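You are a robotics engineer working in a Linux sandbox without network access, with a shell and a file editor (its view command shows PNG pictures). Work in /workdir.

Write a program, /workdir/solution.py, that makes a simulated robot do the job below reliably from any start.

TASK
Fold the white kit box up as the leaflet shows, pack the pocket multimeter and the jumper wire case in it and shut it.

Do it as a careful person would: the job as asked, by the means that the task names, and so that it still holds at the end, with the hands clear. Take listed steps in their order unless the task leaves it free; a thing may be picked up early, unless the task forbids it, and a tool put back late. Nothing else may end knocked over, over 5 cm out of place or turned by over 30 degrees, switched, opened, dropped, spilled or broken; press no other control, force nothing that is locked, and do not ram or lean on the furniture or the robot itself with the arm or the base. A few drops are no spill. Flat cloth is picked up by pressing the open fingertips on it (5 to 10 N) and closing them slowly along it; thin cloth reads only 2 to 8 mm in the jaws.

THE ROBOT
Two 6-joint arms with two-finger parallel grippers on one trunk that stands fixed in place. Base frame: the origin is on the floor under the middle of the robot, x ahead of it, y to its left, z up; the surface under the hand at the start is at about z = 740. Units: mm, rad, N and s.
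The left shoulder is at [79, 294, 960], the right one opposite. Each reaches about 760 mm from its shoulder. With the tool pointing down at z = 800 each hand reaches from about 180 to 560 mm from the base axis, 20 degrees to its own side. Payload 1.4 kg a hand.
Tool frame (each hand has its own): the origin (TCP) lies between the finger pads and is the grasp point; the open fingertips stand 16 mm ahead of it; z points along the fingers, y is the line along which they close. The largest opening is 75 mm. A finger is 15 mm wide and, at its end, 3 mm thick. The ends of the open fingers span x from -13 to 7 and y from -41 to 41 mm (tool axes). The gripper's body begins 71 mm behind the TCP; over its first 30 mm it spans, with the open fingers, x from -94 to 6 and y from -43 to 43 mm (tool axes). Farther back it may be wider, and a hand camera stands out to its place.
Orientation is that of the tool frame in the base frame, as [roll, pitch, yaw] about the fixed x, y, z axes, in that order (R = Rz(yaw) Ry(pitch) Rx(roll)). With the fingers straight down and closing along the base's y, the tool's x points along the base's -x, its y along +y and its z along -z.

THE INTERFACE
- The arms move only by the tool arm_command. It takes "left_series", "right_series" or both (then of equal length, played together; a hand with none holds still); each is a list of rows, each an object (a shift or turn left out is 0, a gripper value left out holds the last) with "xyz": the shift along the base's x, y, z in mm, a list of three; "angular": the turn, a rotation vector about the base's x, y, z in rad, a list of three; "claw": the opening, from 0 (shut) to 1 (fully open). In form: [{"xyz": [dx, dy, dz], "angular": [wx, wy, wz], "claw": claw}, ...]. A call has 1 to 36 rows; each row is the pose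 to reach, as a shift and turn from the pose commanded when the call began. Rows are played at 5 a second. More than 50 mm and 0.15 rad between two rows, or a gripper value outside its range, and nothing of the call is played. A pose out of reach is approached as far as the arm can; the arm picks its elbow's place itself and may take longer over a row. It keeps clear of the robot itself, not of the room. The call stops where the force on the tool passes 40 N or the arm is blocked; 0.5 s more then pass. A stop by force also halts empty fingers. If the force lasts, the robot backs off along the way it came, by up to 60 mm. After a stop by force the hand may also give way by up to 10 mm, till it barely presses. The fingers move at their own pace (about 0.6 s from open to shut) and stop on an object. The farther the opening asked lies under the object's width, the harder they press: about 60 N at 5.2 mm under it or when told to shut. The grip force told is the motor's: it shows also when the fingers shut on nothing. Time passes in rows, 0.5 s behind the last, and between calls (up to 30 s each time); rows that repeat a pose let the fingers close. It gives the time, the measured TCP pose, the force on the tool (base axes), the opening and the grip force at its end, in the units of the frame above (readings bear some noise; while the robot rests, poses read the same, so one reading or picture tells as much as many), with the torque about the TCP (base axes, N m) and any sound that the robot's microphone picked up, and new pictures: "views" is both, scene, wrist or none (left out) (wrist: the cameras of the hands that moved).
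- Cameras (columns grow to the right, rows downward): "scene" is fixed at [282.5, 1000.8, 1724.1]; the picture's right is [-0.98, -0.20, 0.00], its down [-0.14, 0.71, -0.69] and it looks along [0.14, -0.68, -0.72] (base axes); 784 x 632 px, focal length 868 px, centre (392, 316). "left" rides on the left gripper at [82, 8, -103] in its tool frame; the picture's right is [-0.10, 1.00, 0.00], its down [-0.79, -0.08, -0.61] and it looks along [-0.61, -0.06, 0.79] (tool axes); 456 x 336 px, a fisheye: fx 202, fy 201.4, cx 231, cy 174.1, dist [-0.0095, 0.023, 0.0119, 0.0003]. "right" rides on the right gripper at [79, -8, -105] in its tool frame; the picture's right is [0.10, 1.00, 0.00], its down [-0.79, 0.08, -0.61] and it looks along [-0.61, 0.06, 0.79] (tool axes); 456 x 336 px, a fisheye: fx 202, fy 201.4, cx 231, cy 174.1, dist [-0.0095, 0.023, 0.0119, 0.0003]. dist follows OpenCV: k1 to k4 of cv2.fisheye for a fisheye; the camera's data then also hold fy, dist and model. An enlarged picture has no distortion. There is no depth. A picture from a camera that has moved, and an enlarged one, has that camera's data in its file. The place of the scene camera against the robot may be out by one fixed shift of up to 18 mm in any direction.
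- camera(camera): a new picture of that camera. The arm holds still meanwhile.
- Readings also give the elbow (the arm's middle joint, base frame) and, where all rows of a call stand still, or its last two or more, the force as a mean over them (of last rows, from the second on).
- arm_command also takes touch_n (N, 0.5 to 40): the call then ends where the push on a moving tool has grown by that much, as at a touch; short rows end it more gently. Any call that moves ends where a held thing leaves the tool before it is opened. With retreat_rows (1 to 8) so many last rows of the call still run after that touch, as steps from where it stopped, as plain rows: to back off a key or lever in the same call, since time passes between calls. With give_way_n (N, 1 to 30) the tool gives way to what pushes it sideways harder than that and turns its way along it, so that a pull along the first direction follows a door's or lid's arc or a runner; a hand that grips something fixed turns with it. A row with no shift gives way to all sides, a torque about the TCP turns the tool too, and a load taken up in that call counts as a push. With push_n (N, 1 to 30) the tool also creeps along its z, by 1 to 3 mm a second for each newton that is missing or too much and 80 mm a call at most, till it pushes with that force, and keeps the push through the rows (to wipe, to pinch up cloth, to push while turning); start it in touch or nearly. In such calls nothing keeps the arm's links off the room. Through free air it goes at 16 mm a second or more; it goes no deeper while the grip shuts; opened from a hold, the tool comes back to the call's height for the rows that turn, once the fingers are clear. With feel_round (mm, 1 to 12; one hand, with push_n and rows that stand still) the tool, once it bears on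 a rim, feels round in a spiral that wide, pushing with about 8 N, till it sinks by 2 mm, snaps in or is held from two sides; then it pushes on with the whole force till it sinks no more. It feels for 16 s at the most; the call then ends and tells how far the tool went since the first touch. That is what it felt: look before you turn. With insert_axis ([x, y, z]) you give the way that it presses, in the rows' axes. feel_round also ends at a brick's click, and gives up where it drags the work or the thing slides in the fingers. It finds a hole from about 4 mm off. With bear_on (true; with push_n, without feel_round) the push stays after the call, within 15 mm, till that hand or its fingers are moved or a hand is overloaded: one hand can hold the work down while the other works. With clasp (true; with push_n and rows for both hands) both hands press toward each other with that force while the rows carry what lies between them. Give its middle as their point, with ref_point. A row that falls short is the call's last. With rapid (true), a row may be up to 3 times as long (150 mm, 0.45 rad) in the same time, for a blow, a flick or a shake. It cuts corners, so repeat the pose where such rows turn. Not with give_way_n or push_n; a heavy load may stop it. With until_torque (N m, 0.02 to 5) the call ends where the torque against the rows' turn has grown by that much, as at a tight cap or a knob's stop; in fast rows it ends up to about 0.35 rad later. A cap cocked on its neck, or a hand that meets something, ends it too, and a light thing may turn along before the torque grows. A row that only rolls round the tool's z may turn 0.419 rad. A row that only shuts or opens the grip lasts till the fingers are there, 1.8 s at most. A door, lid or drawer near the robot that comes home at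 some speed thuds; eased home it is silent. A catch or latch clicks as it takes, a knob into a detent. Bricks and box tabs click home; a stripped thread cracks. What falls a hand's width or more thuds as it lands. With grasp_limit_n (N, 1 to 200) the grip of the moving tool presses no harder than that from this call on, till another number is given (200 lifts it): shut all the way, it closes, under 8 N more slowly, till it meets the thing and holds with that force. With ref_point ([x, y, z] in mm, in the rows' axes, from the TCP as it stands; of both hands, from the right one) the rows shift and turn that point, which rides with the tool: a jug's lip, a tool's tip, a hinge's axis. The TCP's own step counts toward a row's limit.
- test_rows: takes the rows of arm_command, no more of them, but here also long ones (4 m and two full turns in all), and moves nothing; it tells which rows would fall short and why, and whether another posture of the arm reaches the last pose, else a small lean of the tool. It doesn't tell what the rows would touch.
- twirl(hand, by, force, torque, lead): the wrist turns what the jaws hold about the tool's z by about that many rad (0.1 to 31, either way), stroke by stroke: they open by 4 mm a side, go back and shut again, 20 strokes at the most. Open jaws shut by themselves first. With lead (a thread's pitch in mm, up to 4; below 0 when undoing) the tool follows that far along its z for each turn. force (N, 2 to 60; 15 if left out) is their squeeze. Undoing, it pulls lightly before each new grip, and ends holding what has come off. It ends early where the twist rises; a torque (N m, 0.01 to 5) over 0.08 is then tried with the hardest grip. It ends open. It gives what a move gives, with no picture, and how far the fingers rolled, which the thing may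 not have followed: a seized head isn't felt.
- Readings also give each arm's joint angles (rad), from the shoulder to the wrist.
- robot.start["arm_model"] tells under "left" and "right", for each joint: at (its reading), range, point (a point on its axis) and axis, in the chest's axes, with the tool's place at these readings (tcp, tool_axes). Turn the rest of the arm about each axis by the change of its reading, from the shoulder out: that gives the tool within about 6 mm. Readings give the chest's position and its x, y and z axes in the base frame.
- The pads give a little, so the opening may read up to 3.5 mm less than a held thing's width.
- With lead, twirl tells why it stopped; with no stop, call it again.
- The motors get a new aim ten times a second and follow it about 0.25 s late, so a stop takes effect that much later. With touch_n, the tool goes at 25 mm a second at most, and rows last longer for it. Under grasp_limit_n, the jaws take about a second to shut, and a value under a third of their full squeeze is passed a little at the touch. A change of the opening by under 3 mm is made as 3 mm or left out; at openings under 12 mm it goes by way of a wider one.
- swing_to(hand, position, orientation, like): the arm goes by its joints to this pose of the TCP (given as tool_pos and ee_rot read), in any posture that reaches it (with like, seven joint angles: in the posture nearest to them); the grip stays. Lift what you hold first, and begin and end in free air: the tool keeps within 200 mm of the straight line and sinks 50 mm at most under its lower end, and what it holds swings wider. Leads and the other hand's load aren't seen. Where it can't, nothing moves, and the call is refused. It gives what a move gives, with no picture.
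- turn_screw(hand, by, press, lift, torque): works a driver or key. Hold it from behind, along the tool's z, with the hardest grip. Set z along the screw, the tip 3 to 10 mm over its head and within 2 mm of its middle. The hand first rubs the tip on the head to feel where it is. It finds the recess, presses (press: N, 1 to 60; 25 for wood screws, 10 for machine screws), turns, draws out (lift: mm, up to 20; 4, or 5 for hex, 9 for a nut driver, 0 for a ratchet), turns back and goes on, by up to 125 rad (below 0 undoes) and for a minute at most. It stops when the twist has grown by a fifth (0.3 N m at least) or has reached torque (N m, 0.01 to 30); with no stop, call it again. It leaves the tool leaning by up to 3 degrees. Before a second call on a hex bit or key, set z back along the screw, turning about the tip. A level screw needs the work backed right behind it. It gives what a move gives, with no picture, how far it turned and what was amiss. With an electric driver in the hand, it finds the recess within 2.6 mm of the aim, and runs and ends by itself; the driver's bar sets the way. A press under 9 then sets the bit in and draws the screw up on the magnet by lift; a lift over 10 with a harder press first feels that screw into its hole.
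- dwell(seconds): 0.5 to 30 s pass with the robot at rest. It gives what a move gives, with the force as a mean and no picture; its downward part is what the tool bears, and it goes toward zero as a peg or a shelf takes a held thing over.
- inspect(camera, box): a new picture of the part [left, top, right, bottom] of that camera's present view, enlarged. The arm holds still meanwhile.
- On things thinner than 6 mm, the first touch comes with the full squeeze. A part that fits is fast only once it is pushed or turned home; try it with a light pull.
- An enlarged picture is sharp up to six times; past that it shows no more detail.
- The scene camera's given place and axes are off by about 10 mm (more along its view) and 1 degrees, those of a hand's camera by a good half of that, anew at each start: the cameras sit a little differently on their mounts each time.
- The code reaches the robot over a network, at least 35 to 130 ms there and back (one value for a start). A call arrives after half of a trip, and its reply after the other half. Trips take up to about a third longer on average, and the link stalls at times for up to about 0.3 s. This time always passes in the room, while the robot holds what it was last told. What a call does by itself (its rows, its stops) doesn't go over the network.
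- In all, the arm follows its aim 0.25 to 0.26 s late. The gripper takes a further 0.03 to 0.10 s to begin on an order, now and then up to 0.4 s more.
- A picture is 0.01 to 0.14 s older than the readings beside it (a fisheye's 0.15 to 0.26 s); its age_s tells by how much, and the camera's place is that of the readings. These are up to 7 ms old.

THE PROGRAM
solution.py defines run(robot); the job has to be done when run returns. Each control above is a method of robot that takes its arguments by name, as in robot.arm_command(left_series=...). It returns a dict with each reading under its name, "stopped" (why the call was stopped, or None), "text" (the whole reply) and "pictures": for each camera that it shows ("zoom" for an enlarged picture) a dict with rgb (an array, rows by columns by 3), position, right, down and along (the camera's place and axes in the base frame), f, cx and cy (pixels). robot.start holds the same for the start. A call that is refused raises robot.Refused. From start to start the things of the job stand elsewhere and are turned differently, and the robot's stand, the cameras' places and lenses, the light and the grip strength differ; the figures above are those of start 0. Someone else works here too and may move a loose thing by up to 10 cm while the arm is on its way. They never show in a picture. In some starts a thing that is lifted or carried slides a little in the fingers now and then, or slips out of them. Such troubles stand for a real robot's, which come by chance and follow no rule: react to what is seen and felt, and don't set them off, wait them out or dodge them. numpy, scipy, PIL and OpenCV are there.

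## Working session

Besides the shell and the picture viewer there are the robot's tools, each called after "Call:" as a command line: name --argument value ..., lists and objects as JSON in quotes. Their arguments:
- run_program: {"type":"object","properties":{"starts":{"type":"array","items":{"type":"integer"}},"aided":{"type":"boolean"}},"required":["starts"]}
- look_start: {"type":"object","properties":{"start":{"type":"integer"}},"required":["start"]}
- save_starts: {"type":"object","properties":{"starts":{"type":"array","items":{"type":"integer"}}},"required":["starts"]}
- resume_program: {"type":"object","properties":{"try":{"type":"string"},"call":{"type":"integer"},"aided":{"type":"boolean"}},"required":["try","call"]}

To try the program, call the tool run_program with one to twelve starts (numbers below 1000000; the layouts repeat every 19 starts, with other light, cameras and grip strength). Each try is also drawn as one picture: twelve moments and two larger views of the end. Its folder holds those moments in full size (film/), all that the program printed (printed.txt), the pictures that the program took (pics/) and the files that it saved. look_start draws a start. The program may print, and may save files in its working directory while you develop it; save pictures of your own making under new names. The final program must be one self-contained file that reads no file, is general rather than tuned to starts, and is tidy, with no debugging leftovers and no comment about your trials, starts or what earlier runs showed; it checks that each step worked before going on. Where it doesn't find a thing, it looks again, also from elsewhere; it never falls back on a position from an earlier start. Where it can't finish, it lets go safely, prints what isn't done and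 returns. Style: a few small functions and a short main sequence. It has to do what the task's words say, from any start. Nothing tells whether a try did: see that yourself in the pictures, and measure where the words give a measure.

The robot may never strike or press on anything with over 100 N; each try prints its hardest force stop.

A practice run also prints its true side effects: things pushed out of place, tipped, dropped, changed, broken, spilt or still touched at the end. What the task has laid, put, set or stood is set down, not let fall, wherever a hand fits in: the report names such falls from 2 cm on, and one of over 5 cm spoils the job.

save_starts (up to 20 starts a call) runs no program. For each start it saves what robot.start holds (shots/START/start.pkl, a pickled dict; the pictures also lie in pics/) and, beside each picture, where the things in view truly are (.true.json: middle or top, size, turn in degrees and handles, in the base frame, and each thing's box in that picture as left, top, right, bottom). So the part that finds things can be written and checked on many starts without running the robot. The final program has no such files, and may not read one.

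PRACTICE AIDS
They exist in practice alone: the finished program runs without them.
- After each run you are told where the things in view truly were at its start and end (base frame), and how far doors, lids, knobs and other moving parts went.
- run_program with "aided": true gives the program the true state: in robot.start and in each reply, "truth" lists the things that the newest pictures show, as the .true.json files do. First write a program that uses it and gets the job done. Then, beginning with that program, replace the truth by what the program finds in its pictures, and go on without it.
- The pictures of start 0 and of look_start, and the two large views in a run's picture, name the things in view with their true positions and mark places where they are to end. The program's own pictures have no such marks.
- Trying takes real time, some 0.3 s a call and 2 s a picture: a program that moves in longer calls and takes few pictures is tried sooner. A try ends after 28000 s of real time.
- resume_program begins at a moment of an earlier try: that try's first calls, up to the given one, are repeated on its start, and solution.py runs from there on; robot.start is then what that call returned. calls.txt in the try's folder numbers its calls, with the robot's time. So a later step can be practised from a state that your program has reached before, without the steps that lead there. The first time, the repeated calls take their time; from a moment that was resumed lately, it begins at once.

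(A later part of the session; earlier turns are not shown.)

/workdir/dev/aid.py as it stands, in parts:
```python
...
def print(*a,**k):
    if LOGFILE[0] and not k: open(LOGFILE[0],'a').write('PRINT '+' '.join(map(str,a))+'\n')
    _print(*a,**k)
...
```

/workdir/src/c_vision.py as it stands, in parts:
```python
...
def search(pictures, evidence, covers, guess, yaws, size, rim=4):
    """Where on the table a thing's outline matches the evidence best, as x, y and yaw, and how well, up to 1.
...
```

Call:
run_program --starts '[0,3,4,8,12]' --aided true

```text
start 0: the program ran to its end; ended at 314 s after 178 calls; force stops 1, the hardest at 40 N; side effects: kit box is still touched; picture: runs/087_start0/film.png
truly, at the start (base frame, mm): white kit box middle [355.0, 145.0, 741.0], turned 22.0 degrees; pocket multimeter middle [308.0, -149.0, 751.0], turned 38.0 degrees; white kit box inside top [354.0, 147.0, 743.0], turned 22.0 degrees; jumper wire case middle [461.0, -93.0, 749.0], turned -78.0 degrees; white kit box back wall middle [315.0, 243.0, 741.0], turned to -0.0 degrees (shut 90.0, open 0.0); white kit box left front ear middle [284.0, 0.0, 741.0], turned to -0.0 degrees (shut 90.0, open 0.0); white kit box right side middle [466.0, 191.0, 741.0], turned to 0.0 degrees (shut 90.0, open 0.0); white kit box right back ear middle [426.0, 288.0, 741.0], turned to 0.0 degrees (shut 90.0, open 0.0); white kit box left side middle [243.0, 100.0, 741.0], turned to 0.0 degrees (shut 90.0, open 0.0); white kit box inner wall middle [415.0, -1.0, 741.0], turned to 0.0 degrees (shut 90.0, open 0.0); white kit box left back ear middle [204.0, 197.0, 741.0], turned to 0.0 degrees (shut 90.0, open 0.0); white kit box front wall middle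 [395.0, 48.0, 741.0], turned to -0.0 degrees (shut 90.0, open 0.0); white kit box wall top middle [405.0, 23.0, 741.0], turned to -0.0 degrees (shut 90.0, open 0.0); white kit box lid middle [277.0, 335.0, 741.0], turned to -0.0 degrees (shut 90.0, open 0.0); white kit box right front ear middle [506.0, 92.0, 741.0], turned to -0.0 degrees (shut 90.0, open 0.0); white kit box right lid wing middle [377.0, 380.0, 741.0], turned to 0.0 degrees (shut 90.0, open 0.0)
truly, at the end (base frame, mm): white kit box middle [356.0, 146.0, 741.0], turned 23.0 degrees; pocket multimeter middle [308.0, -149.0, 751.0], turned 38.0 degrees; white kit box inside top [355.0, 148.0, 743.0], turned 23.0 degrees; jumper wire case middle [461.0, -93.0, 749.0], turned -78.0 degrees; white kit box back wall middle [315.0, 243.0, 742.0], turned to 0.2 degrees (shut 90.0, open 0.0); white kit box front wall middle [397.0, 49.0, 742.0], turned to 0.1 degrees (shut 90.0, open 0.0); white kit box left side middle [246.0, 100.0, 748.0], turned to 16.4 degrees (shut 90.0, open 0.0); white kit box right side middle [467.0, 192.0, 743.0], turned to 4.3 degrees (shut 90.0, open 0.0); white kit box wall top middle [407.0, 24.0, 742.0], turned to -0.7 degrees (shut 90.0, open 0.0); white kit box left back ear middle [206.0, 197.0, 748.0], turned to 0.0 degrees (shut 90.0, open 0.0); white kit box right back ear middle [426.0, 289.0, 743.0], turned to 0.3 degrees (shut 90.0, open 0.0); white kit box left front ear middle [288.0, 1.0, 748.0], turned to 0.0 degrees (shut 90.0, open 0.0); white kit box inner wall middle [417.0, 1.0, 748.0], turned to 16.7 degrees (shut 90.0, open 0.0); white kit box right front ear middle [508.0, 93.0, 743.0], turned to 0.1 degrees (shut 90.0, open 0.0); white kit box lid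 middle [277.0, 336.0, 742.0], turned to -0.3 degrees (shut 90.0, open 0.0); white kit box right lid wing middle [377.0, 381.0, 742.0], turned to 0.2 degrees (shut 90.0, open 0.0)
truly, parts that move: white kit box back wall turns from 90 (shut) to 0 (open) degrees: -0 at the start, -0 to 0.3 on the way, 0.2 at the end; white kit box left front ear turns from 90 (shut) to 0 (open) degrees: -0 at the start, -0 to 0.1 on the way, 0 at the end; white kit box right side turns from 90 (shut) to 0 (open) degrees: 0 at the start, 0 to 7.4 on the way, 4.3 at the end; white kit box right back ear turns from 90 (shut) to 0 (open) degrees: 0 at the start, 0 to 0.3 on the way, 0.3 at the end; white kit box left side turns from 90 (shut) to 0 (open) degrees: 0 at the start, 0 to 35.6 on the way, 16.4 at the end; white kit box inner wall turns from 90 (shut) to 0 (open) degrees: 0 at the start, -0.3 to 40.4 on the way, 16.7 at the end; white kit box left back ear turns from 90 (shut) to 0 (open) degrees: 0 at the start, 0 to 0 on the way, 0 at the end; white kit box front wall turns from 90 (shut) to 0 (open) degrees: -0 at the start, -0.3 to 0.8 on the way, 0.1 at the end

start 3: the program ran to its end; ended at 150 s after 86 calls; force stops 0; side effects: kit box inner is still touched; picture: runs/087_start3/film.png
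truly, at the start (base frame, mm): white kit box middle [498.0, 268.0, 741.0], turned -15.0 degrees; pocket multimeter middle [415.0, -128.0, 751.0], turned -148.0 degrees; white kit box inside top [498.0, 270.0, 743.0], turned -15.0 degrees; jumper wire case middle [549.0, -12.0, 749.0], turned 157.0 degrees; white kit box left side middle [382.0, 299.0, 741.0], turned to 0.0 degrees (shut 90.0, open 0.0); white kit box left back ear middle [409.0, 400.0, 741.0], turned to 0.0 degrees (shut 90.0, open 0.0); white kit box left front ear middle [355.0, 195.0, 741.0], turned to -0.0 degrees (shut 90.0, open 0.0); white kit box back wall middle [525.0, 370.0, 741.0], turned to -0.0 degrees (shut 90.0, open 0.0); white kit box front wall middle [471.0, 166.0, 741.0], turned to -0.0 degrees (shut 90.0, open 0.0); white kit box left lid wing middle [444.0, 498.0, 741.0], turned to 0.0 degrees (shut 90.0, open 0.0); white kit box wall top middle [464.0, 140.0, 741.0], turned to -0.0 degrees (shut 90.0, open 0.0); white kit box inner wall middle [458.0, 115.0, 741.0], turned to 0.0 degrees (shut 90.0, open 0.0); white kit box lid middle [550.0, 467.0, 741.0], turned to 0.0 degrees (shut 90.0, open 0.0); white kit box right side middle [614.0, 238.0, 741.0], turned to 0.0 degrees (shut 90.0, open 0.0); white kit box right back ear middle [641.0, 339.0, 741.0], turned to 0.0 degrees (shut 90.0, open 0.0); white kit box right front ear middle [587.0, 134.0, 741.0], turned to -0.0 degrees (shut 90.0, open 0.0)
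truly, at the end (base frame, mm): white kit box middle [497.0, 269.0, 742.0], turned -15.0 degrees; pocket multimeter middle [415.0, -128.0, 751.0], turned -148.0 degrees; white kit box inside top [497.0, 270.0, 743.0], turned -15.0 degrees; jumper wire case middle [549.0, -12.0, 749.0], turned 157.0 degrees; white kit box inner wall middle [457.0, 115.0, 741.0], turned to 0.1 degrees (shut 90.0, open 0.0); white kit box wall top middle [463.0, 141.0, 741.0], turned to -0.0 degrees (shut 90.0, open 0.0); white kit box front wall middle [470.0, 167.0, 742.0], turned to -0.1 degrees (shut 90.0, open 0.0); white kit box left front ear middle [354.0, 196.0, 742.0], turned to 0.0 degrees (shut 90.0, open 0.0); white kit box right front ear middle [586.0, 134.0, 742.0], turned to 0.0 degrees (shut 90.0, open 0.0); white kit box left side middle [381.0, 299.0, 742.0], turned to 0.1 degrees (shut 90.0, open 0.0); white kit box left lid wing middle [444.0, 498.0, 742.0], turned to 0.2 degrees (shut 90.0, open 0.0); white kit box lid middle [549.0, 467.0, 741.0], turned to -0.0 degrees (shut 90.0, open 0.0); white kit box lid flap middle [574.0, 560.0, 742.0], turned to 0.2 degrees (shut 90.0, open 0.0); white kit box right side middle [613.0, 238.0, 742.0], turned to -0.0 degrees (shut 90.0, open 0.0); white kit box left back ear middle [408.0, 401.0, 742.0], turned to 0.1 degrees (shut 90.0, open 0.0); white kit box back wall middle [524.0, 371.0, 741.0], turned to 0.0 degrees (shut 90.0, open 0.0)
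truly, parts that move: white kit box left side turns from 90 (shut) to 0 (open) degrees: 0 at the start, 0 to 6.6 on the way, 0.1 at the end; white kit box left back ear turns from 90 (shut) to 0 (open) degrees: 0 at the start, 0 to 0.1 on the way, 0.1 at the end; white kit box left front ear turns from 90 (shut) to 0 (open) degrees: -0 at the start, -0 to -0 on the way, 0 at the end; white kit box back wall turns from 90 (shut) to 0 (open) degrees: -0 at the start, -0 to 0.1 on the way, 0 at the end; white kit box front wall turns from 90 (shut) to 0 (open) degrees: -0 at the start, -0.1 to -0 on the way, -0.1 at the end; white kit box left lid wing turns from 90 (shut) to 0 (open) degrees: 0 at the start, 0 to 0.2 on the way, 0.2 at the end; white kit box wall top turns from 90 (shut) to 0 (open) degrees: -0 at the start, -0 to -0 on the way, -0 at the end; white kit box inner wall turns from 90 (shut) to 0 (open) degrees: 0 at the start, 0 to 0.1 on the way, 0.1 at the end

start 4: the program ran to its end; ended at 290 s after 159 calls; force stops 0; side effects: kit box is still touched; picture: runs/087_start4/film.png
truly, at the start (base frame, mm): white kit box middle [493.0, 102.0, 741.0], turned 22.0 degrees; pocket multimeter middle [454.0, -315.0, 751.0], turned 154.0 degrees; white kit box inside top [492.0, 103.0, 743.0], turned 22.0 degrees; jumper wire case middle [720.0, -138.0, 749.0], turned 144.0 degrees; white kit box lid flap middle [381.0, 381.0, 741.0], turned to 0.0 degrees (shut 90.0, open 0.0); white kit box lid middle [417.0, 292.0, 741.0], turned to 0.0 degrees (shut 90.0, open 0.0); white kit box right lid wing middle [518.0, 336.0, 741.0], turned to 0.0 degrees (shut 90.0, open 0.0); white kit box left lid wing middle [313.0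, 255.0, 741.0], turned to 0.0 degrees (shut 90.0, open 0.0); white kit box back wall middle [454.0, 200.0, 741.0], turned to -0.0 degrees (shut 90.0, open 0.0); white kit box right back ear middle [565.0, 243.0, 741.0], turned to 0.0 degrees (shut 90.0, open 0.0); white kit box left back ear middle [342.0, 155.0, 741.0], turned to 0.0 degrees (shut 90.0, open 0.0)
truly, at the end (base frame, mm): white kit box middle [490.0, 100.0, 741.0], turned 22.0 degrees; pocket multimeter middle [454.0, -315.0, 751.0], turned 154.0 degrees; white kit box inside top [489.0, 102.0, 743.0], turned 22.0 degrees; jumper wire case middle [720.0, -138.0, 749.0], turned 144.0 degrees; white kit box front wall middle [529.0, 3.0, 741.0], turned to 0.0 degrees (shut 90.0, open 0.0); white kit box left front ear middle [418.0, -44.0, 742.0], turned to 0.2 degrees (shut 90.0, open 0.0); white kit box wall top middle [539.0, -22.0, 742.0], turned to 0.8 degrees (shut 90.0, open 0.0); white kit box left side middle [378.0, 56.0, 742.0], turned to 0.2 degrees (shut 90.0, open 0.0); white kit box inner wall middle [548.0, -46.0, 749.0], turned to 16.8 degrees (shut 90.0, open 0.0); white kit box right front ear middle [641.0, 45.0, 742.0], turned to 0.3 degrees (shut 90.0, open 0.0); white kit box back wall middle [451.0, 198.0, 742.0], turned to 0.0 degrees (shut 90.0, open 0.0); white kit box left back ear middle [340.0, 154.0, 742.0], turned to 0.1 degrees (shut 90.0, open 0.0); white kit box right side middle [602.0, 145.0, 742.0], turned to 0.4 degrees (shut 90.0, open 0.0); white kit box lid middle [415.0, 291.0, 742.0], turned to -0.0 degrees (shut 90.0, open 0.0); white kit box lid flap middle [379.0, 380.0, 742.0], turned to 0.1 degrees (shut 90.0, open 0.0); white kit box left lid wing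 middle [311.0, 254.0, 742.0], turned to 0.2 degrees (shut 90.0, open 0.0)
truly, parts that move: white kit box lid flap turns from 90 (shut) to 0 (open) degrees: 0 at the start, 0 to 6 on the way, 0.1 at the end; white kit box lid turns from 90 (shut) to 0 (open) degrees: 0 at the start, -0.2 to 0 on the way, -0 at the end; white kit box right lid wing turns from 90 (shut) to 0 (open) degrees: 0 at the start, 0 to 7.1 on the way, 0.1 at the end; white kit box left lid wing turns from 90 (shut) to 0 (open) degrees: 0 at the start, 0 to 0.2 on the way, 0.2 at the end; white kit box back wall turns from 90 (shut) to 0 (open) degrees: -0 at the start, -0 to 0.2 on the way, 0 at the end; white kit box right back ear turns from 90 (shut) to 0 (open) degrees: 0 at the start, 0 to 0.1 on the way, 0.1 at the end; white kit box left back ear turns from 90 (shut) to 0 (open) degrees: 0 at the start, 0 to 0.1 on the way, 0.1 at the end; white kit box left side turns from 90 (shut) to 0 (open) degrees: 0 at the start, 0 to 6.2 on the way, 0.2 at the end

start 8: the program ran to its end; ended at 234 s after 125 calls; force stops 0; side effects: kit box is still touched; picture: runs/087_start8/film.png
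truly, at the start (base frame, mm): white kit box middle [370.0, 169.0, 741.0], turned -31.0 degrees; pocket multimeter middle [262.0, -174.0, 751.0], turned -84.0 degrees; white kit box inside top [370.0, 170.0, 743.0], turned -31.0 degrees; jumper wire case middle [541.0, -139.0, 749.0], turned 62.0 degrees; white kit box left side middle [267.0, 231.0, 741.0], turned to 0.0 degrees (shut 90.0, open 0.0); white kit box back wall middle [424.0, 259.0, 741.0], turned to -0.0 degrees (shut 90.0, open 0.0); white kit box front wall middle [315.0, 79.0, 741.0], turned to -0.0 degrees (shut 90.0, open 0.0); white kit box left back ear middle [321.0, 320.0, 741.0], turned to 0.0 degrees (shut 90.0, open 0.0); white kit box wall top middle [301.0, 56.0, 741.0], turned to -0.0 degrees (shut 90.0, open 0.0); white kit box left front ear middle [211.0, 139.0, 741.0], turned to -0.0 degrees (shut 90.0, open 0.0); white kit box right side middle [472.0, 107.0, 741.0], turned to 0.0 degrees (shut 90.0, open 0.0); white kit box inner wall middle [288.0, 33.0, 741.0], turned to 0.0 degrees (shut 90.0, open 0.0); white kit box right back ear middle [526.0, 196.0, 741.0], turned to 0.0 degrees (shut 90.0, open 0.0); white kit box right front ear middle [417.0, 15.0, 741.0], turned to -0.0 degrees (shut 90.0, open 0.0); white kit box lid middle [476.0, 345.0, 741.0], turned to 0.0 degrees (shut 90.0, open 0.0); white kit box left lid wing middle [383.0, 404.0, 741.0], turned to 0.0 degrees (shut 90.0, open 0.0)
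truly, at the end (base frame, mm): white kit box middle [368.0, 169.0, 741.0], turned -31.0 degrees; pocket multimeter middle [262.0, -174.0, 751.0], turned -84.0 degrees; white kit box inside top [369.0, 170.0, 743.0], turned -31.0 degrees; jumper wire case middle [541.0, -139.0, 749.0], turned 62.0 degrees; white kit box front wall middle [313.0, 79.0, 742.0], turned to 0.0 degrees (shut 90.0, open 0.0); white kit box wall top middle [299.0, 56.0, 742.0], turned to -0.0 degrees (shut 90.0, open 0.0); white kit box inner wall middle [286.0, 33.0, 742.0], turned to -0.0 degrees (shut 90.0, open 0.0); white kit box right front ear middle [415.0, 15.0, 742.0], turned to 0.1 degrees (shut 90.0, open 0.0); white kit box left front ear middle [210.0, 139.0, 744.0], turned to 0.1 degrees (shut 90.0, open 0.0); white kit box right side middle [471.0, 106.0, 742.0], turned to 0.1 degrees (shut 90.0, open 0.0); white kit box left side middle [265.0, 231.0, 744.0], turned to 7.0 degrees (shut 90.0, open 0.0); white kit box lid middle [474.0, 344.0, 741.0], turned to -0.0 degrees (shut 90.0, open 0.0); white kit box back wall middle [423.0, 259.0, 741.0], turned to 0.0 degrees (shut 90.0, open 0.0); white kit box right lid wing middle [570.0, 290.0, 742.0], turned to 0.2 degrees (shut 90.0, open 0.0); white kit box lid flap middle [524.0, 426.0, 745.0], turned to 9.8 degrees (shut 90.0, open 0.0); white kit box left lid wing middle [382.0, 404.0, 742.0], turned to 0.1 degrees (shut 90.0, open 0.0)
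truly, parts that move: white kit box left side turns from 90 (shut) to 0 (open) degrees: 0 at the start, 0 to 7.5 on the way, 7 at the end; white kit box back wall turns from 90 (shut) to 0 (open) degrees: -0 at the start, -0.1 to 0.1 on the way, 0 at the end; white kit box front wall turns from 90 (shut) to 0 (open) degrees: -0 at the start, -0 to -0 on the way, 0 at the end; white kit box left back ear turns from 90 (shut) to 0 (open) degrees: 0 at the start, 0 to 0.1 on the way, 0.1 at the end; white kit box wall top turns from 90 (shut) to 0 (open) degrees: -0 at the start, -0 to -0 on the way, -0 at the end; white kit box left front ear turns from 90 (shut) to 0 (open) degrees: -0 at the start, -0 to 0.1 on the way, 0.1 at the end; white kit box right side turns from 90 (shut) to 0 (open) degrees: 0 at the start, 0 to 5.6 on the way, 0.1 at the end; white kit box inner wall turns from 90 (shut) to 0 (open) degrees: 0 at the start, 0 to 0 on the way, -0 at the end

start 12: the program ran to its end; ended at 284 s after 158 calls; force stops 0; side effects: kit box is still touched; picture: runs/087_start12/film.png
truly, at the start (base frame, mm): white kit box middle [396.0, 5.0, 741.0], turned -17.0 degrees; pocket multimeter middle [362.0, -304.0, 751.0], turned 4.0 degrees; white kit box inside top [396.0, 7.0, 743.0], turned -17.0 degrees; jumper wire case middle [537.0, -260.0, 749.0], turned -156.0 degrees; white kit box left side middle [281.0, 40.0, 741.0], turned to 0.0 degrees (shut 90.0, open 0.0); white kit box left front ear middle [250.0, -62.0, 741.0], turned to -0.0 degrees (shut 90.0, open 0.0); white kit box inner wall middle [350.0, -147.0, 741.0], turned to 0.0 degrees (shut 90.0, open 0.0); white kit box left back ear middle [312.0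, 140.0, 741.0], turned to 0.0 degrees (shut 90.0, open 0.0); white kit box wall top middle [357.0, -121.0, 741.0], turned to -0.0 degrees (shut 90.0, open 0.0); white kit box front wall middle [365.0, -96.0, 741.0], turned to -0.0 degrees (shut 90.0, open 0.0); white kit box back wall middle [427.0, 106.0, 741.0], turned to -0.0 degrees (shut 90.0, open 0.0); white kit box right front ear middle [479.0, -133.0, 741.0], turned to -0.0 degrees (shut 90.0, open 0.0); white kit box left lid wing middle [352.0, 237.0, 741.0], turned to 0.0 degrees (shut 90.0, open 0.0); white kit box right side middle [511.0, -30.0, 741.0], turned to 0.0 degrees (shut 90.0, open 0.0); white kit box lid middle [456.0, 201.0, 741.0], turned to 0.0 degrees (shut 90.0, open 0.0); white kit box right back ear middle [541.0, 70.0, 741.0], turned to 0.0 degrees (shut 90.0, open 0.0)
truly, at the end (base frame, mm): white kit box middle [392.0, 6.0, 741.0], turned -17.0 degrees; pocket multimeter middle [362.0, -304.0, 751.0], turned 4.0 degrees; white kit box inside top [393.0, 7.0, 743.0], turned -17.0 degrees; jumper wire case middle [537.0, -260.0, 749.0], turned -156.0 degrees; white kit box back wall middle [424.0, 106.0, 741.0], turned to 0.1 degrees (shut 90.0, open 0.0); white kit box left side middle [280.0, 41.0, 751.0], turned to 23.9 degrees (shut 90.0, open 0.0); white kit box front wall middle [361.0, -95.0, 741.0], turned to -0.0 degrees (shut 90.0, open 0.0); white kit box right side middle [507.0, -30.0, 742.0], turned to 0.1 degrees (shut 90.0, open 0.0); white kit box wall top middle [353.0, -121.0, 742.0], turned to 7.6 degrees (shut 90.0, open 0.0); white kit box left back ear middle [311.0, 141.0, 751.0], turned to 0.0 degrees (shut 90.0, open 0.0); white kit box right back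 ear middle [538.0, 70.0, 742.0], turned to 0.1 degrees (shut 90.0, open 0.0); white kit box left front ear middle [248.0, -62.0, 751.0], turned to 0.1 degrees (shut 90.0, open 0.0); white kit box inner wall middle [346.0, -146.0, 746.0], turned to 0.9 degrees (shut 90.0, open 0.0); white kit box right front ear middle [475.0, -132.0, 742.0], turned to 0.0 degrees (shut 90.0, open 0.0); white kit box lid middle [453.0, 202.0, 742.0], turned to -0.1 degrees (shut 90.0, open 0.0); white kit box left lid wing middle [349.0, 237.0, 742.0], turned to 0.2 degrees (shut 90.0, open 0.0)
truly, parts that move: white kit box left side turns from 90 (shut) to 0 (open) degrees: 0 at the start, 0 to 51.5 on the way, 23.9 at the end; white kit box left front ear turns from 90 (shut) to 0 (open) degrees: -0 at the start, -0 to 0.1 on the way, 0.1 at the end; white kit box inner wall turns from 90 (shut) to 0 (open) degrees: 0 at the start, -1.2 to 15.6 on the way, 0.9 at the end; white kit box left back ear turns from 90 (shut) to 0 (open) degrees: 0 at the start, 0 to 0 on the way, 0 at the end; white kit box wall top turns from 90 (shut) to 0 (open) degrees: -0 at the start, -0 to 26.7 on the way, 7.6 at the end; white kit box front wall turns from 90 (shut) to 0 (open) degrees: -0 at the start, -0.3 to 0.1 on the way, -0 at the end; white kit box back wall turns from 90 (shut) to 0 (open) degrees: -0 at the start, -0 to 0.1 on the way, 0.1 at the end; white kit box right front ear turns from 90 (shut) to 0 (open) degrees: -0 at the start, -0 to 0.1 on the way, 0 at the end
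```

```bash
cd /workdir; cat > dev/nipsum.py <<'EOF'
import sys,glob,re
for d in sorted(glob.glob(f'runs/{sys.argv[1]}_*')):
    print(d); out=''
    for l in open(d+'/log.txt'):
        if l.startswith('NIP'): out=l.strip()[4:].replace(', ',',')
        elif ' plan raise' in ' '+l: out+=' '+' '.join(l.split()[-6:-2])
        elif ' closed ' in l: out+=' c'+re.search(r' w([\d.]+)',l)[1][:2]
        elif ' rocked ' in l: out+=' r'+re.search(r' w([\d.]+)',l)[1][:2]+'('+' '.join(re.findall(r'(?:ls|rs|rlw|llw|lfp|iw|wt)=(-?\d+)',l))+')'
        elif l.startswith(('STOP','FAIL','PRINT')): out+='\n     '+l.strip()[:190]+'\n    '
        elif ' nip ' in l: print(' ',out,'=>',l.split('>')[1].strip()[:70])
EOF
python dev/nipsum.py 087
```

```text
runs/087_start0
  left side [(1,1),12,22,0] left -40 0 1 c65 r58(36) c68
     STOP 98.5 row 11 (left hand): the force on the tool passed its limit at 40 [] 11/18 q [ 39  51  99  43  71 -33] dq [ -1   7   1 -10   3  -4] gap 59 F [ 1 -1  0]
     r47(16) => ls=20 352,144,22.2 | d3,1,0.5 ls=16
  right side [(0.8,1,1),10,20,0] left 0 0 -1 c62 r13(4) => rs=9 353,144,22.1 | d4,1,0.6 rs=4
  right lid wing [(1,1),8,18,6] left 65 0 -1 c60 r0.(16) => rs=5 rlw=3 352,146,22.0 | d4,-1,0.8 ls=16 rlw=0
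  wall top [(1,1),12,22,0] right 15 -12 1 c49 r46(16 12 26) c49 r41(16 5 40) => wt=5 iw=10 355,143,22.3 | d3,3,0.3 ls=16 wt=-1 iw=17
  lid flap [(0.8,1,1),10,20,0] left 30 0 -1 c52 r44(16 -1 17 28) c45 r39(16 -1 17 42) c39 r33(16 -1 17 49) => lfp=24 353,144,22.1 | d4,1,0.6 ls=16 wt=-1 iw=17 lfp=49
runs/087_start12
  left side [(1,1),12,22,0] right 0 0 -1 c68 r61(37) c61 r52(52) => ls=24 392,4,-17.5 | d-0,2,0.3
  right side [(0.8,1,1),10,20,0] right 40 -12 1 c69 r14() => 390,5,-17.3 | d2,1,0.1
  right lid wing [(1,1),8,18,6] left 65 0 -1 c55 r0.() => rlw=6 393,5,-17.4 | d-1,1,0.3 rlw=0
  wall top [(1,1),12,22,0] right -15 0 1 c67 r47(26 14 0) c48 r47(27 16 0) => wt=4 iw=10 391,4,-17.2 | d1,2,0.0 wt=8 iw=16 rlw=0
  lid flap [(0.8,1,1),10,20,0] left 0 0 -1 c62 r0.(8 16 6) => lfp=9 392,5,-17.5 | d1,1,0.4 wt=8 iw=1
runs/087_start3
  left side [(1,1),8,18,6] left 0 0 -1 c61 r0.()
     STOP 82.1  ['; short by 0.0 mm and 0.052 rad)'] 1/2 q [-2 65 72 66 98 76] dq [ 0  4  2 -9  2  2] gap 51 F [1 0 2]
     => 499,265,-15.2 | d-3,3,0.5
  right side [(1,1),12,22,0] right 0 0 1
     FAIL no room to raise the right side
     => 500,266,-15.1 | d-3,1,0.4
  right lid wing [(0.8,1,1),10,20,0] left 65 0 -1
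     FAIL no room to raise the right lid wing
     => 500,269,-15.0 | d-3,-1,0.3
  wall top [(1,1),8,18,6] right -15 -24 1
     FAIL no room to raise the wall top
     => 500,268,-14.9 | d-3,0,0.2
  lid flap [(1,1),12,22,0] left -30 24 -1 c46 r0.()
     STOP 145.3 row 2 (left hand): the arm was blocked; the commanded pose is no [] 2/2 q [-24  57  93  18  88 -45] dq [ 0  6  4 11 -2  1] gap 133 F [ 0 -1  0]
     => 498,271,-14.9 | d-1,-3,0.1
runs/087_start4
  left side [(0.8,1,1),10,20,0] left 0 0 1 c66 r0.() => ls=-3 492,103,21.7 | d-2,-2,-0.1 ls=0
  right side [(1,1),8,18,6] left -40 24 -1 c55 r0.(0)
     STOP 121.2 row 2 (left hand): the arm was blocked (hand on something outsid [] 2/2 q [ 18  50 108   4  86 -51] dq [ 0  6  3 13 -2  2] gap 129 F [-1  0  0]
     => 492,101,21.6 | d-2,-1,0.0 ls=0
  right lid wing [(1,1),12,22,0] left 65 0 -1 c48 r0.() => rlw=6 492,103,21.8 | d-2,-2,-0.2 rlw=0
  wall top [(0.8,1,1),10,20,0] right 15 -24 1 c55 r48(16 15 0) c48 r43(9 28 0) c43 r40(6 41 0) => wt=3 iw=12 491,102,21.8 | d-1,-1,-0.2 iw=17 rlw=0
  lid flap [(1,1),8,18,6] left 0 0 -1 c54 r0.(1 17) => rlw=2 lfp=4 490,103,21.7 | d-1,-3,-0.1 wt=1 iw=17 lfp=0
runs/087_start8
  left side [(0.8,1,1),10,20,0] left 0 0 -1 c54 r10(7) => ls=7 371,166,-31.9 | d-5,2,0.5
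  right side [(1,1),8,18,6] left 0 0 -1 c69 r0.() => 372,167,-31.6 | d-5,0,0.4
  right lid wing [(1,1),12,22,0] left 80 -24 1 c57 r0.() => rlw=9 373,168,-31.6 | d-5,-0,0.3 rlw=0
  wall top [(0.8,1,1),10,20,0] right -15 0 1
     FAIL no room to raise the wall top
     => 372,167,-31.3 | d-5,-1,0.1 rlw=0
  lid flap [(1,1),8,18,6] left -30 0 -1 c59 r0.(0 10) => rlw=3 lfp=15 374,166,-31.6 | d-6,-1,0.3 rlw=0 lfp=10
```

```bash
cd /workdir; wc -l src/*.py; cat src/a_geometry.py
```

```text
  322 src/a_geometry.py
  277 src/b_motion.py
  457 src/c_vision.py
  488 src/d_folding.py
  192 src/e_packing.py
  148 src/f_job.py
 1884 total
import contextlib
import itertools
import re
from typing import NamedTuple

import cv2
import numpy as np
from scipy.linalg import block_diag
from scipy.optimize import least_squares
from scipy.spatial.distance import cdist
from scipy.spatial.transform import Rotation

X, Y, Z = np.eye(3)
TABLE = 740.0
HANDS = ('left', 'right')


class Failed(Exception):
    """A step did not work."""


class NoRoom(Failed):
    """The arms cannot do a step where the things lie now."""


# ---------------------------------------------------------------- poses

def unit(v):
    return np.asarray(v, float) / np.linalg.norm(v)


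def cross(a, b):
    return np.array([a[1] * b[2] - a[2] * b[1], a[2] * b[0] - a[0] * b[2], a[0] * b[1] - a[1] * b[0]])


def rotation(vector):
    return cv2.Rodrigues(np.asarray(vector, float))[0]


def rotvec(matrix):
    return Rotation.from_matrix(matrix).as_rotvec()


def pose(axes=np.eye(3), place=(0, 0, 0)):
    T = np.eye(4)
    T[:3, :3], T[:3, 3] = axes, place
    return T


def inverse(T):
    return pose(T[:3, :3].T, -T[:3, :3].T @ T[:3, 3])


def apply(T, points):
    return np.asarray(points, float) @ T[:3, :3].T + T[:3, 3]


def shift(*offset):
    return pose(place=offset)


def turn(axis, degrees, about=(0, 0, 0)):
    R = rotation(np.radians(degrees) * np.asarray(axis, float))
    return pose(R, about - R @ about)


def on_table(x, y, yaw):
    return shift(x, y, TABLE) @ turn(Z, yaw)


def heading(T):
    return np.degrees(np.arctan2(T[1, 0], T[0, 0]))


def blend(A, B, share):
    turned = rotation(rotvec(B[:3, :3] @ A[:3, :3].T) * share)
    return pose(turned @ A[:3, :3], A[:3, 3] + (B[:3, 3] - A[:3, 3]) * share)


def ray(degrees):
    return np.array([np.cos(np.radians(degrees)), np.sin(np.radians(degrees)), 0])


def pointing(azimuth, tilt, roll):
    """Tool axes: the fingers point down, with the wrist tilted toward the azimuth."""
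    return (turn(ray(azimuth + 90), tilt) @ turn(Z, azimuth + roll) @ turn(Y, 180))[:3, :3]


# ---------------------------------------------------------------- the arms

SIDE = {'left': 1, 'right': -1}
UPPER_ARM, FOREARM, FOREARM_BEND, WRIST_LINK, HAND_LENGTH, HAND_OFFSET = 264.0, 252.2, 0.2402, 74.1, 166.0, 44.5
JOINT_RANGE = np.array([[-2.58, 3.01], [-1.53, 2.05], [0.45, 3.05], [-1.535, 1.535], [0.04, 3.10], [-2.05, 2.05]])
JOINT_STIFFNESS = np.array([70, 70, 70, 10, 10, 10]) * 1e3  # N mm per rad
TIP = np.array([-1.5, 0, 16])  # between the fingertips, in the tool frame
WIDEST = 75.0
FIRM = 55  # a limit on the squeeze that lets the gripper use its whole strength, in N


def shoulder(hand):
    return np.array([60, 300 * SIDE[hand], 960.0])


def joints_for(hand, T):
    """Joint angles for a tool pose. The elbow is stretched, and so out of its range, where the pose is too far."""
    x, z = T[:3, 0], T[:3, 2]
    wrist = T[:3, 3] - HAND_LENGTH * z - HAND_OFFSET * x - shoulder(hand)
    outward = unit(wrist * (1, 1, 0))
    across = cross(Z, outward)
    link = unit(z - (z @ across) * across)
    fore = wrist - WRIST_LINK * link
    reach, height = fore @ outward - 20, fore[2]
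    cosine = (reach ** 2 + height ** 2 - UPPER_ARM ** 2 - FOREARM ** 2) / (2 * UPPER_ARM * FOREARM)
    elbow = np.arccos(np.clip(cosine, -1, 1))
    lift = np.arctan2(reach, height) - np.arctan2(FOREARM * np.sin(elbow), UPPER_ARM + FOREARM * np.cos(elbow))
    pitch = np.arctan2(link @ outward, link[2]) % (2 * np.pi)
    x0 = cross(across, link)
    return np.array([-SIDE[hand] * np.arctan2(outward[1], outward[0]), lift, elbow + FOREARM_BEND,
                     pitch - lift - elbow - FOREARM_BEND, np.pi / 2 + SIDE[hand] * np.arcsin(z @ across),
                     -SIDE[hand] * np.arctan2(x @ cross(z, x0), x @ x0)])


def chain(hand, q):
    """The tool pose at these joint angles, with the joints' axes and a point on each."""
    side = SIDE[hand]
    outward = np.array([np.cos(q[0]), -side * np.sin(q[0]), 0])
    across = cross(Z, outward)
    upper, fore, link = (outward * np.sin(a) + Z * np.cos(a) for a in (q[1], q[1] + q[2] - FOREARM_BEND, q[1:4].sum()))
    points = shoulder(hand) + np.cumsum(
        [0 * Z, 20 * outward, UPPER_ARM * upper, FOREARM * fore, WRIST_LINK * link, 0 * Z], 0)
    z = link * np.sin(q[4]) - side * across * np.cos(q[4])
    x0 = cross(across, link)
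    x = x0 * np.cos(q[5]) - side * cross(z, x0) * np.sin(q[5])
    T = pose(np.array([x, cross(z, x), z]).T, points[5] + HAND_LENGTH * z + HAND_OFFSET * x)
    return T, np.array([-side * Z, across, across, across, -side * x0, -side * z]), points


def footing(hand, errors):
    """How an arm's foot is displaced. Its errors are six joint angles, a shift and two tilts."""
    return shift(*shoulder(hand) + errors[6:9]) @ pose(rotation([*errors[9:], 0])) @ shift(*-shoulder(hand))


def true_pose(hand, reading, errors):
    return footing(hand, errors) @ chain(hand, joints_for(hand, reading) + errors[:6])[0]


FINGER_BALLS = np.array([(x, radius, z, radius) for z, radius, xs in (
    (14.4, 1.6, (-7, -1.5, 4)), (6, 2.6, (-11, -4, 3)), (-3, 3.6, (-16, -7, 2.5)), (-14, 4.8, (-23, -11, 1)),
    (-27, 6.2, (-32, -16, 0)), (-42, 8, (-50, -25, -2)), (-58, 11, (-85, -65, -45, -25, -4))) for x in xs])
HAND_BALLS = np.array([(x, y, -80, 10) for x in (-85, -58, -31, -4) for y in (-34, 0, 34)]
                      + [(-44.5, 0, z, 31) for z in (-112, -140, -170)] + [(-82, 0, -100, 15), (92, 0, -115, 20)]
                      + [(x, 0, -115, 10) for x in (0, 25, 50)])
FINGERTIP_BALLS = 24  # so many of the first balls are the part of the fingers that works on things
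GRIPPER_BALLS = 2 * len(FINGER_BALLS) + len(HAND_BALLS)


def arm_fingers(width):
    finger = FINGER_BALLS + (0, width / 2, 0, 0)
    return np.hstack([finger, finger * (1, -1, 1, 1)]).reshape(-1, 4)


def arm_balls(hand, q, width):
    """The arm as balls (x, y, z, radius), from the fingertips to the shoulder."""
    T, axes, points = chain(hand, q)
    balls = np.vstack([arm_fingers(width), HAND_BALLS])
    balls[:, :3] = apply(T, balls[:, :3])
    motor = SIDE[hand] * axes[4]
    links = [(*points[4] + 42 * motor, 33), (*points[4] + 65 * motor, 33),
             (*(points[3] + points[4]) / 2 + 38 * motor, 30), (*points[3], 40), (*points[2], 50)]
    links += [(*points[3] + (points[2] - points[3]) * s, 36) for s in (0.16, 0.32, 0.48, 0.64, 0.8)]
    links += [(*points[2] + (points[1] - points[2]) * s, 38) for s in (0.2, 0.4, 0.6)]
    return np.vstack([balls, links])


class Block(NamedTuple):
    name: str
    frame: np.ndarray
    low: tuple
    high: tuple

    def gaps(self, balls):
        local = (balls[:, :3] - self.frame[:3, 3]) @ self.frame[:3, :3]
        beyond = np.maximum(self.low - local, local - self.high)
        return np.linalg.norm(np.maximum(beyond, 0), axis=1) + np.minimum(beyond.max(1), 0) - balls[:, 3]

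    def grown(self, margin):
        return self._replace(low=np.subtract(self.low, margin), high=np.add(self.high, margin))

    def covers(self, eye, points):
        """Whether the block lies on the lines of sight from the eye through these points."""
        start, ways = apply(inverse(self.frame), eye), (points - eye) @ self.frame[:3, :3] + 1e-9
        a, b = (self.low - start) / ways, (self.high - start) / ways
        return np.maximum(np.minimum(a, b).max(-1), 0) < np.maximum(a, b).min(-1)


STAND = (Block('beam', pose(), (-110, -430, 790), (140, 430, 880)), Block('pole', pose(), (-90, -40, 0), (-10, 40, 1800)))
TABLE_TOP = Block('table', pose(), (0, -2000, 0), (2000, 2000, TABLE))


# ---------------------------------------------------------------- the box
# Its frame lies under the middle of the base: y points to the lid, x to the right side.

CARD = 3.0


def mirrored(outline):
    return [(-x, y) for x, y in outline[::-1]]


def symmetric(half):
    return half + mirrored(half)


class Panel(NamedTuple):
    parent: str
    axis: tuple
    pivot: tuple
    outline: list


SIDE_WALL = [(96.6, -78.2), (143.5, -78.2), (143.5, 78.2), (96.6, 78.2)]
FRONT_EAR = [(98.8, -78.2), (98.8, -137.1), (131.0, -137.1), (141.4, -116.5), (141.4, -78.2)]
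BACK_EAR = [(99.5, 78.2), (141.5, 78.2), (141.5, 112.7), (131.2, 132.4), (99.5, 132.4)]
WING = [(91.8, 134.8), (98.3, 136), (106.7, 141.2), (113.6, 149), (122.4, 163.3), (129.9, 178.5), (129.9, 259.9),
        (91.8, 275.3)]
SLOT = [(34.7, -76.8), (70.9, -76.8), (70.9, -72.5), (34.7, -72.5)]
PANELS = {
    'base': Panel(None, None, None, symmetric([(96.6, -81.6), (96.6, 81.6)])),
    'right side': Panel('base', -Y, (96.6, 0), SIDE_WALL),
    'left side': Panel('base', Y, (-96.6, 0), mirrored(SIDE_WALL)),
    'right front ear': Panel('right side', -X, (96.6, -78.2), FRONT_EAR),
    'left front ear': Panel('left side', -X, (-96.6, -78.2), mirrored(FRONT_EAR)),
    'right back ear': Panel('right side', X, (96.6, 78.2), BACK_EAR),
    'left back ear': Panel('left side', X, (-96.6, 78.2), mirrored(BACK_EAR)),
    'front wall': Panel('base', -X, (0, -81.6), symmetric([(97, -128.5), (97, -81.6)])),
    'wall top': Panel('front wall', -X, (0, -128.5), symmetric([(93, -135.3), (93, -128.5)])),
    'inner wall': Panel('wall top', -X, (0, -135.3), symmetric(
        [(35.5, -179), (37, -182), (69, -182), (70.5, -179), (89.7, -179), (92.8, -135.3)])),
    'back wall': Panel('base', X, (0, 81.6), symmetric([(96.4, 81.6), (96.4, 128.7)])),
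    'lid': Panel('back wall', X, (0, 128.7), symmetric([(92.5, 128.7), (92.5, 281.7)])),
    'right lid wing': Panel('lid', -Y, (91.8, 281.7), WING),
    'left lid wing': Panel('lid', Y, (-91.8, 281.7), mirrored(WING)),
    'lid flap': Panel('lid', X, (0, 281.7), symmetric([(86.5, 281.7), (75, 320)])),
}


class Box:
    """Where the box lies and how far each crease is folded, in degrees."""

    def __init__(self, frame, angles=None):
        self.frame = frame
        self.angles = {**dict.fromkeys(list(PANELS)[1:], 0.0), **(angles or {})}
        self.frames = {'base': frame}
        for name, angle in self.angles.items():
            panel = PANELS[name]
            self.frames[name] = self.frames[panel.parent] @ turn(panel.axis, angle, np.r_[panel.pivot, CARD / 2])

    def folded(self, angles):
        return Box(self.frame, {**self.angles, **angles})

    def crease(self, name):
        """A crease's frame: x runs out along the unfolded panel, y is the way it folds, z is its axis."""
        panel = PANELS[name]
        return self.frames[panel.parent] @ pose(np.array([cross(Z, panel.axis), Z, panel.axis]).T,
                                                (*panel.pivot, CARD / 2))

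    def blocks(self, moving=()):
        """The panels as obstacles, but for the moving ones and what hangs on them."""
        left_out, blocks = set(moving), []
        for name, panel in PANELS.items():
            if name in left_out or panel.parent in left_out:
                left_out.add(name)
            else:
                blocks.append(Block(name, self.frames[name], (*np.min(panel.outline, 0), 0),
                                    (*np.max(panel.outline, 0), CARD)))
        return blocks

    def sweep(self, name, angles):
        """The blocks that a panel and what hangs on it pass through as it is folded to these angles."""
        fixed = {block.name for block in self.blocks([name])}
        return [block for angle in angles for block in self.folded({name: angle}).blocks() if block.name not in fixed]


# ---------------------------------------------------------------- what is believed

ARM_ERRORS = np.r_[np.radians([0, 0.5, 0.4, 0, 0, 0]), 0, 0, -4, np.radians([0, -1.1])]
ARM_DOUBTS = np.r_[np.radians([0.4, 0.6, 0.6, 2.5, 1.5, 3]), 10, 2.5, 3, np.radians([0.25, 0.4])]
JOINT_SLACK = np.radians([0.12, 0.12, 0.12, 0.3, 0.3, 0.3])  # what differs from one posture to the next
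ARM_PART, PLACE_PART = {'left': slice(0, 11), 'right': slice(11, 22)}, [22, 23, 24]
CREASE_PART = {name: 25 + k for k, name in enumerate(list(PANELS)[1:])}


def believed_box(values):
    return Box(on_table(*values[PLACE_PART]), {name: values[k] for name, k in CREASE_PART.items()})


class Belief:
    """The arms' errors, the box's place and the creases' angles, as a mean and its covariance."""

    def __init__(self):
        self.update(np.r_[ARM_ERRORS, ARM_ERRORS, np.zeros(17)],
                    np.diag(np.r_[ARM_DOUBTS, ARM_DOUBTS, np.full(17, 0.2)] ** 2))

    def update(self, mean, spread):
        self.mean, self.spread, self.box = mean, spread, believed_box(mean)

    def errors(self, hand):
        return self.mean[ARM_PART[hand]].copy()

    def reset(self, parts, values, doubts):
        mean, spread = self.mean.copy(), self.spread.copy()
        mean[parts] = values
        spread[parts, :] = spread[:, parts] = 0
        spread[parts, parts] = np.square(doubts)
        self.update(mean, spread)

    def expect(self, angles, doubt=8):
        self.reset([CREASE_PART[name] for name in angles], list(angles.values()), doubt)

    def loosen(self):
        """Allow for the box having slid a little, and for its folds having crept."""
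        self.spread += np.diag(np.r_[np.zeros(22), 3, 3, 1, 0.015 * self.mean[25:]] ** 2)
```

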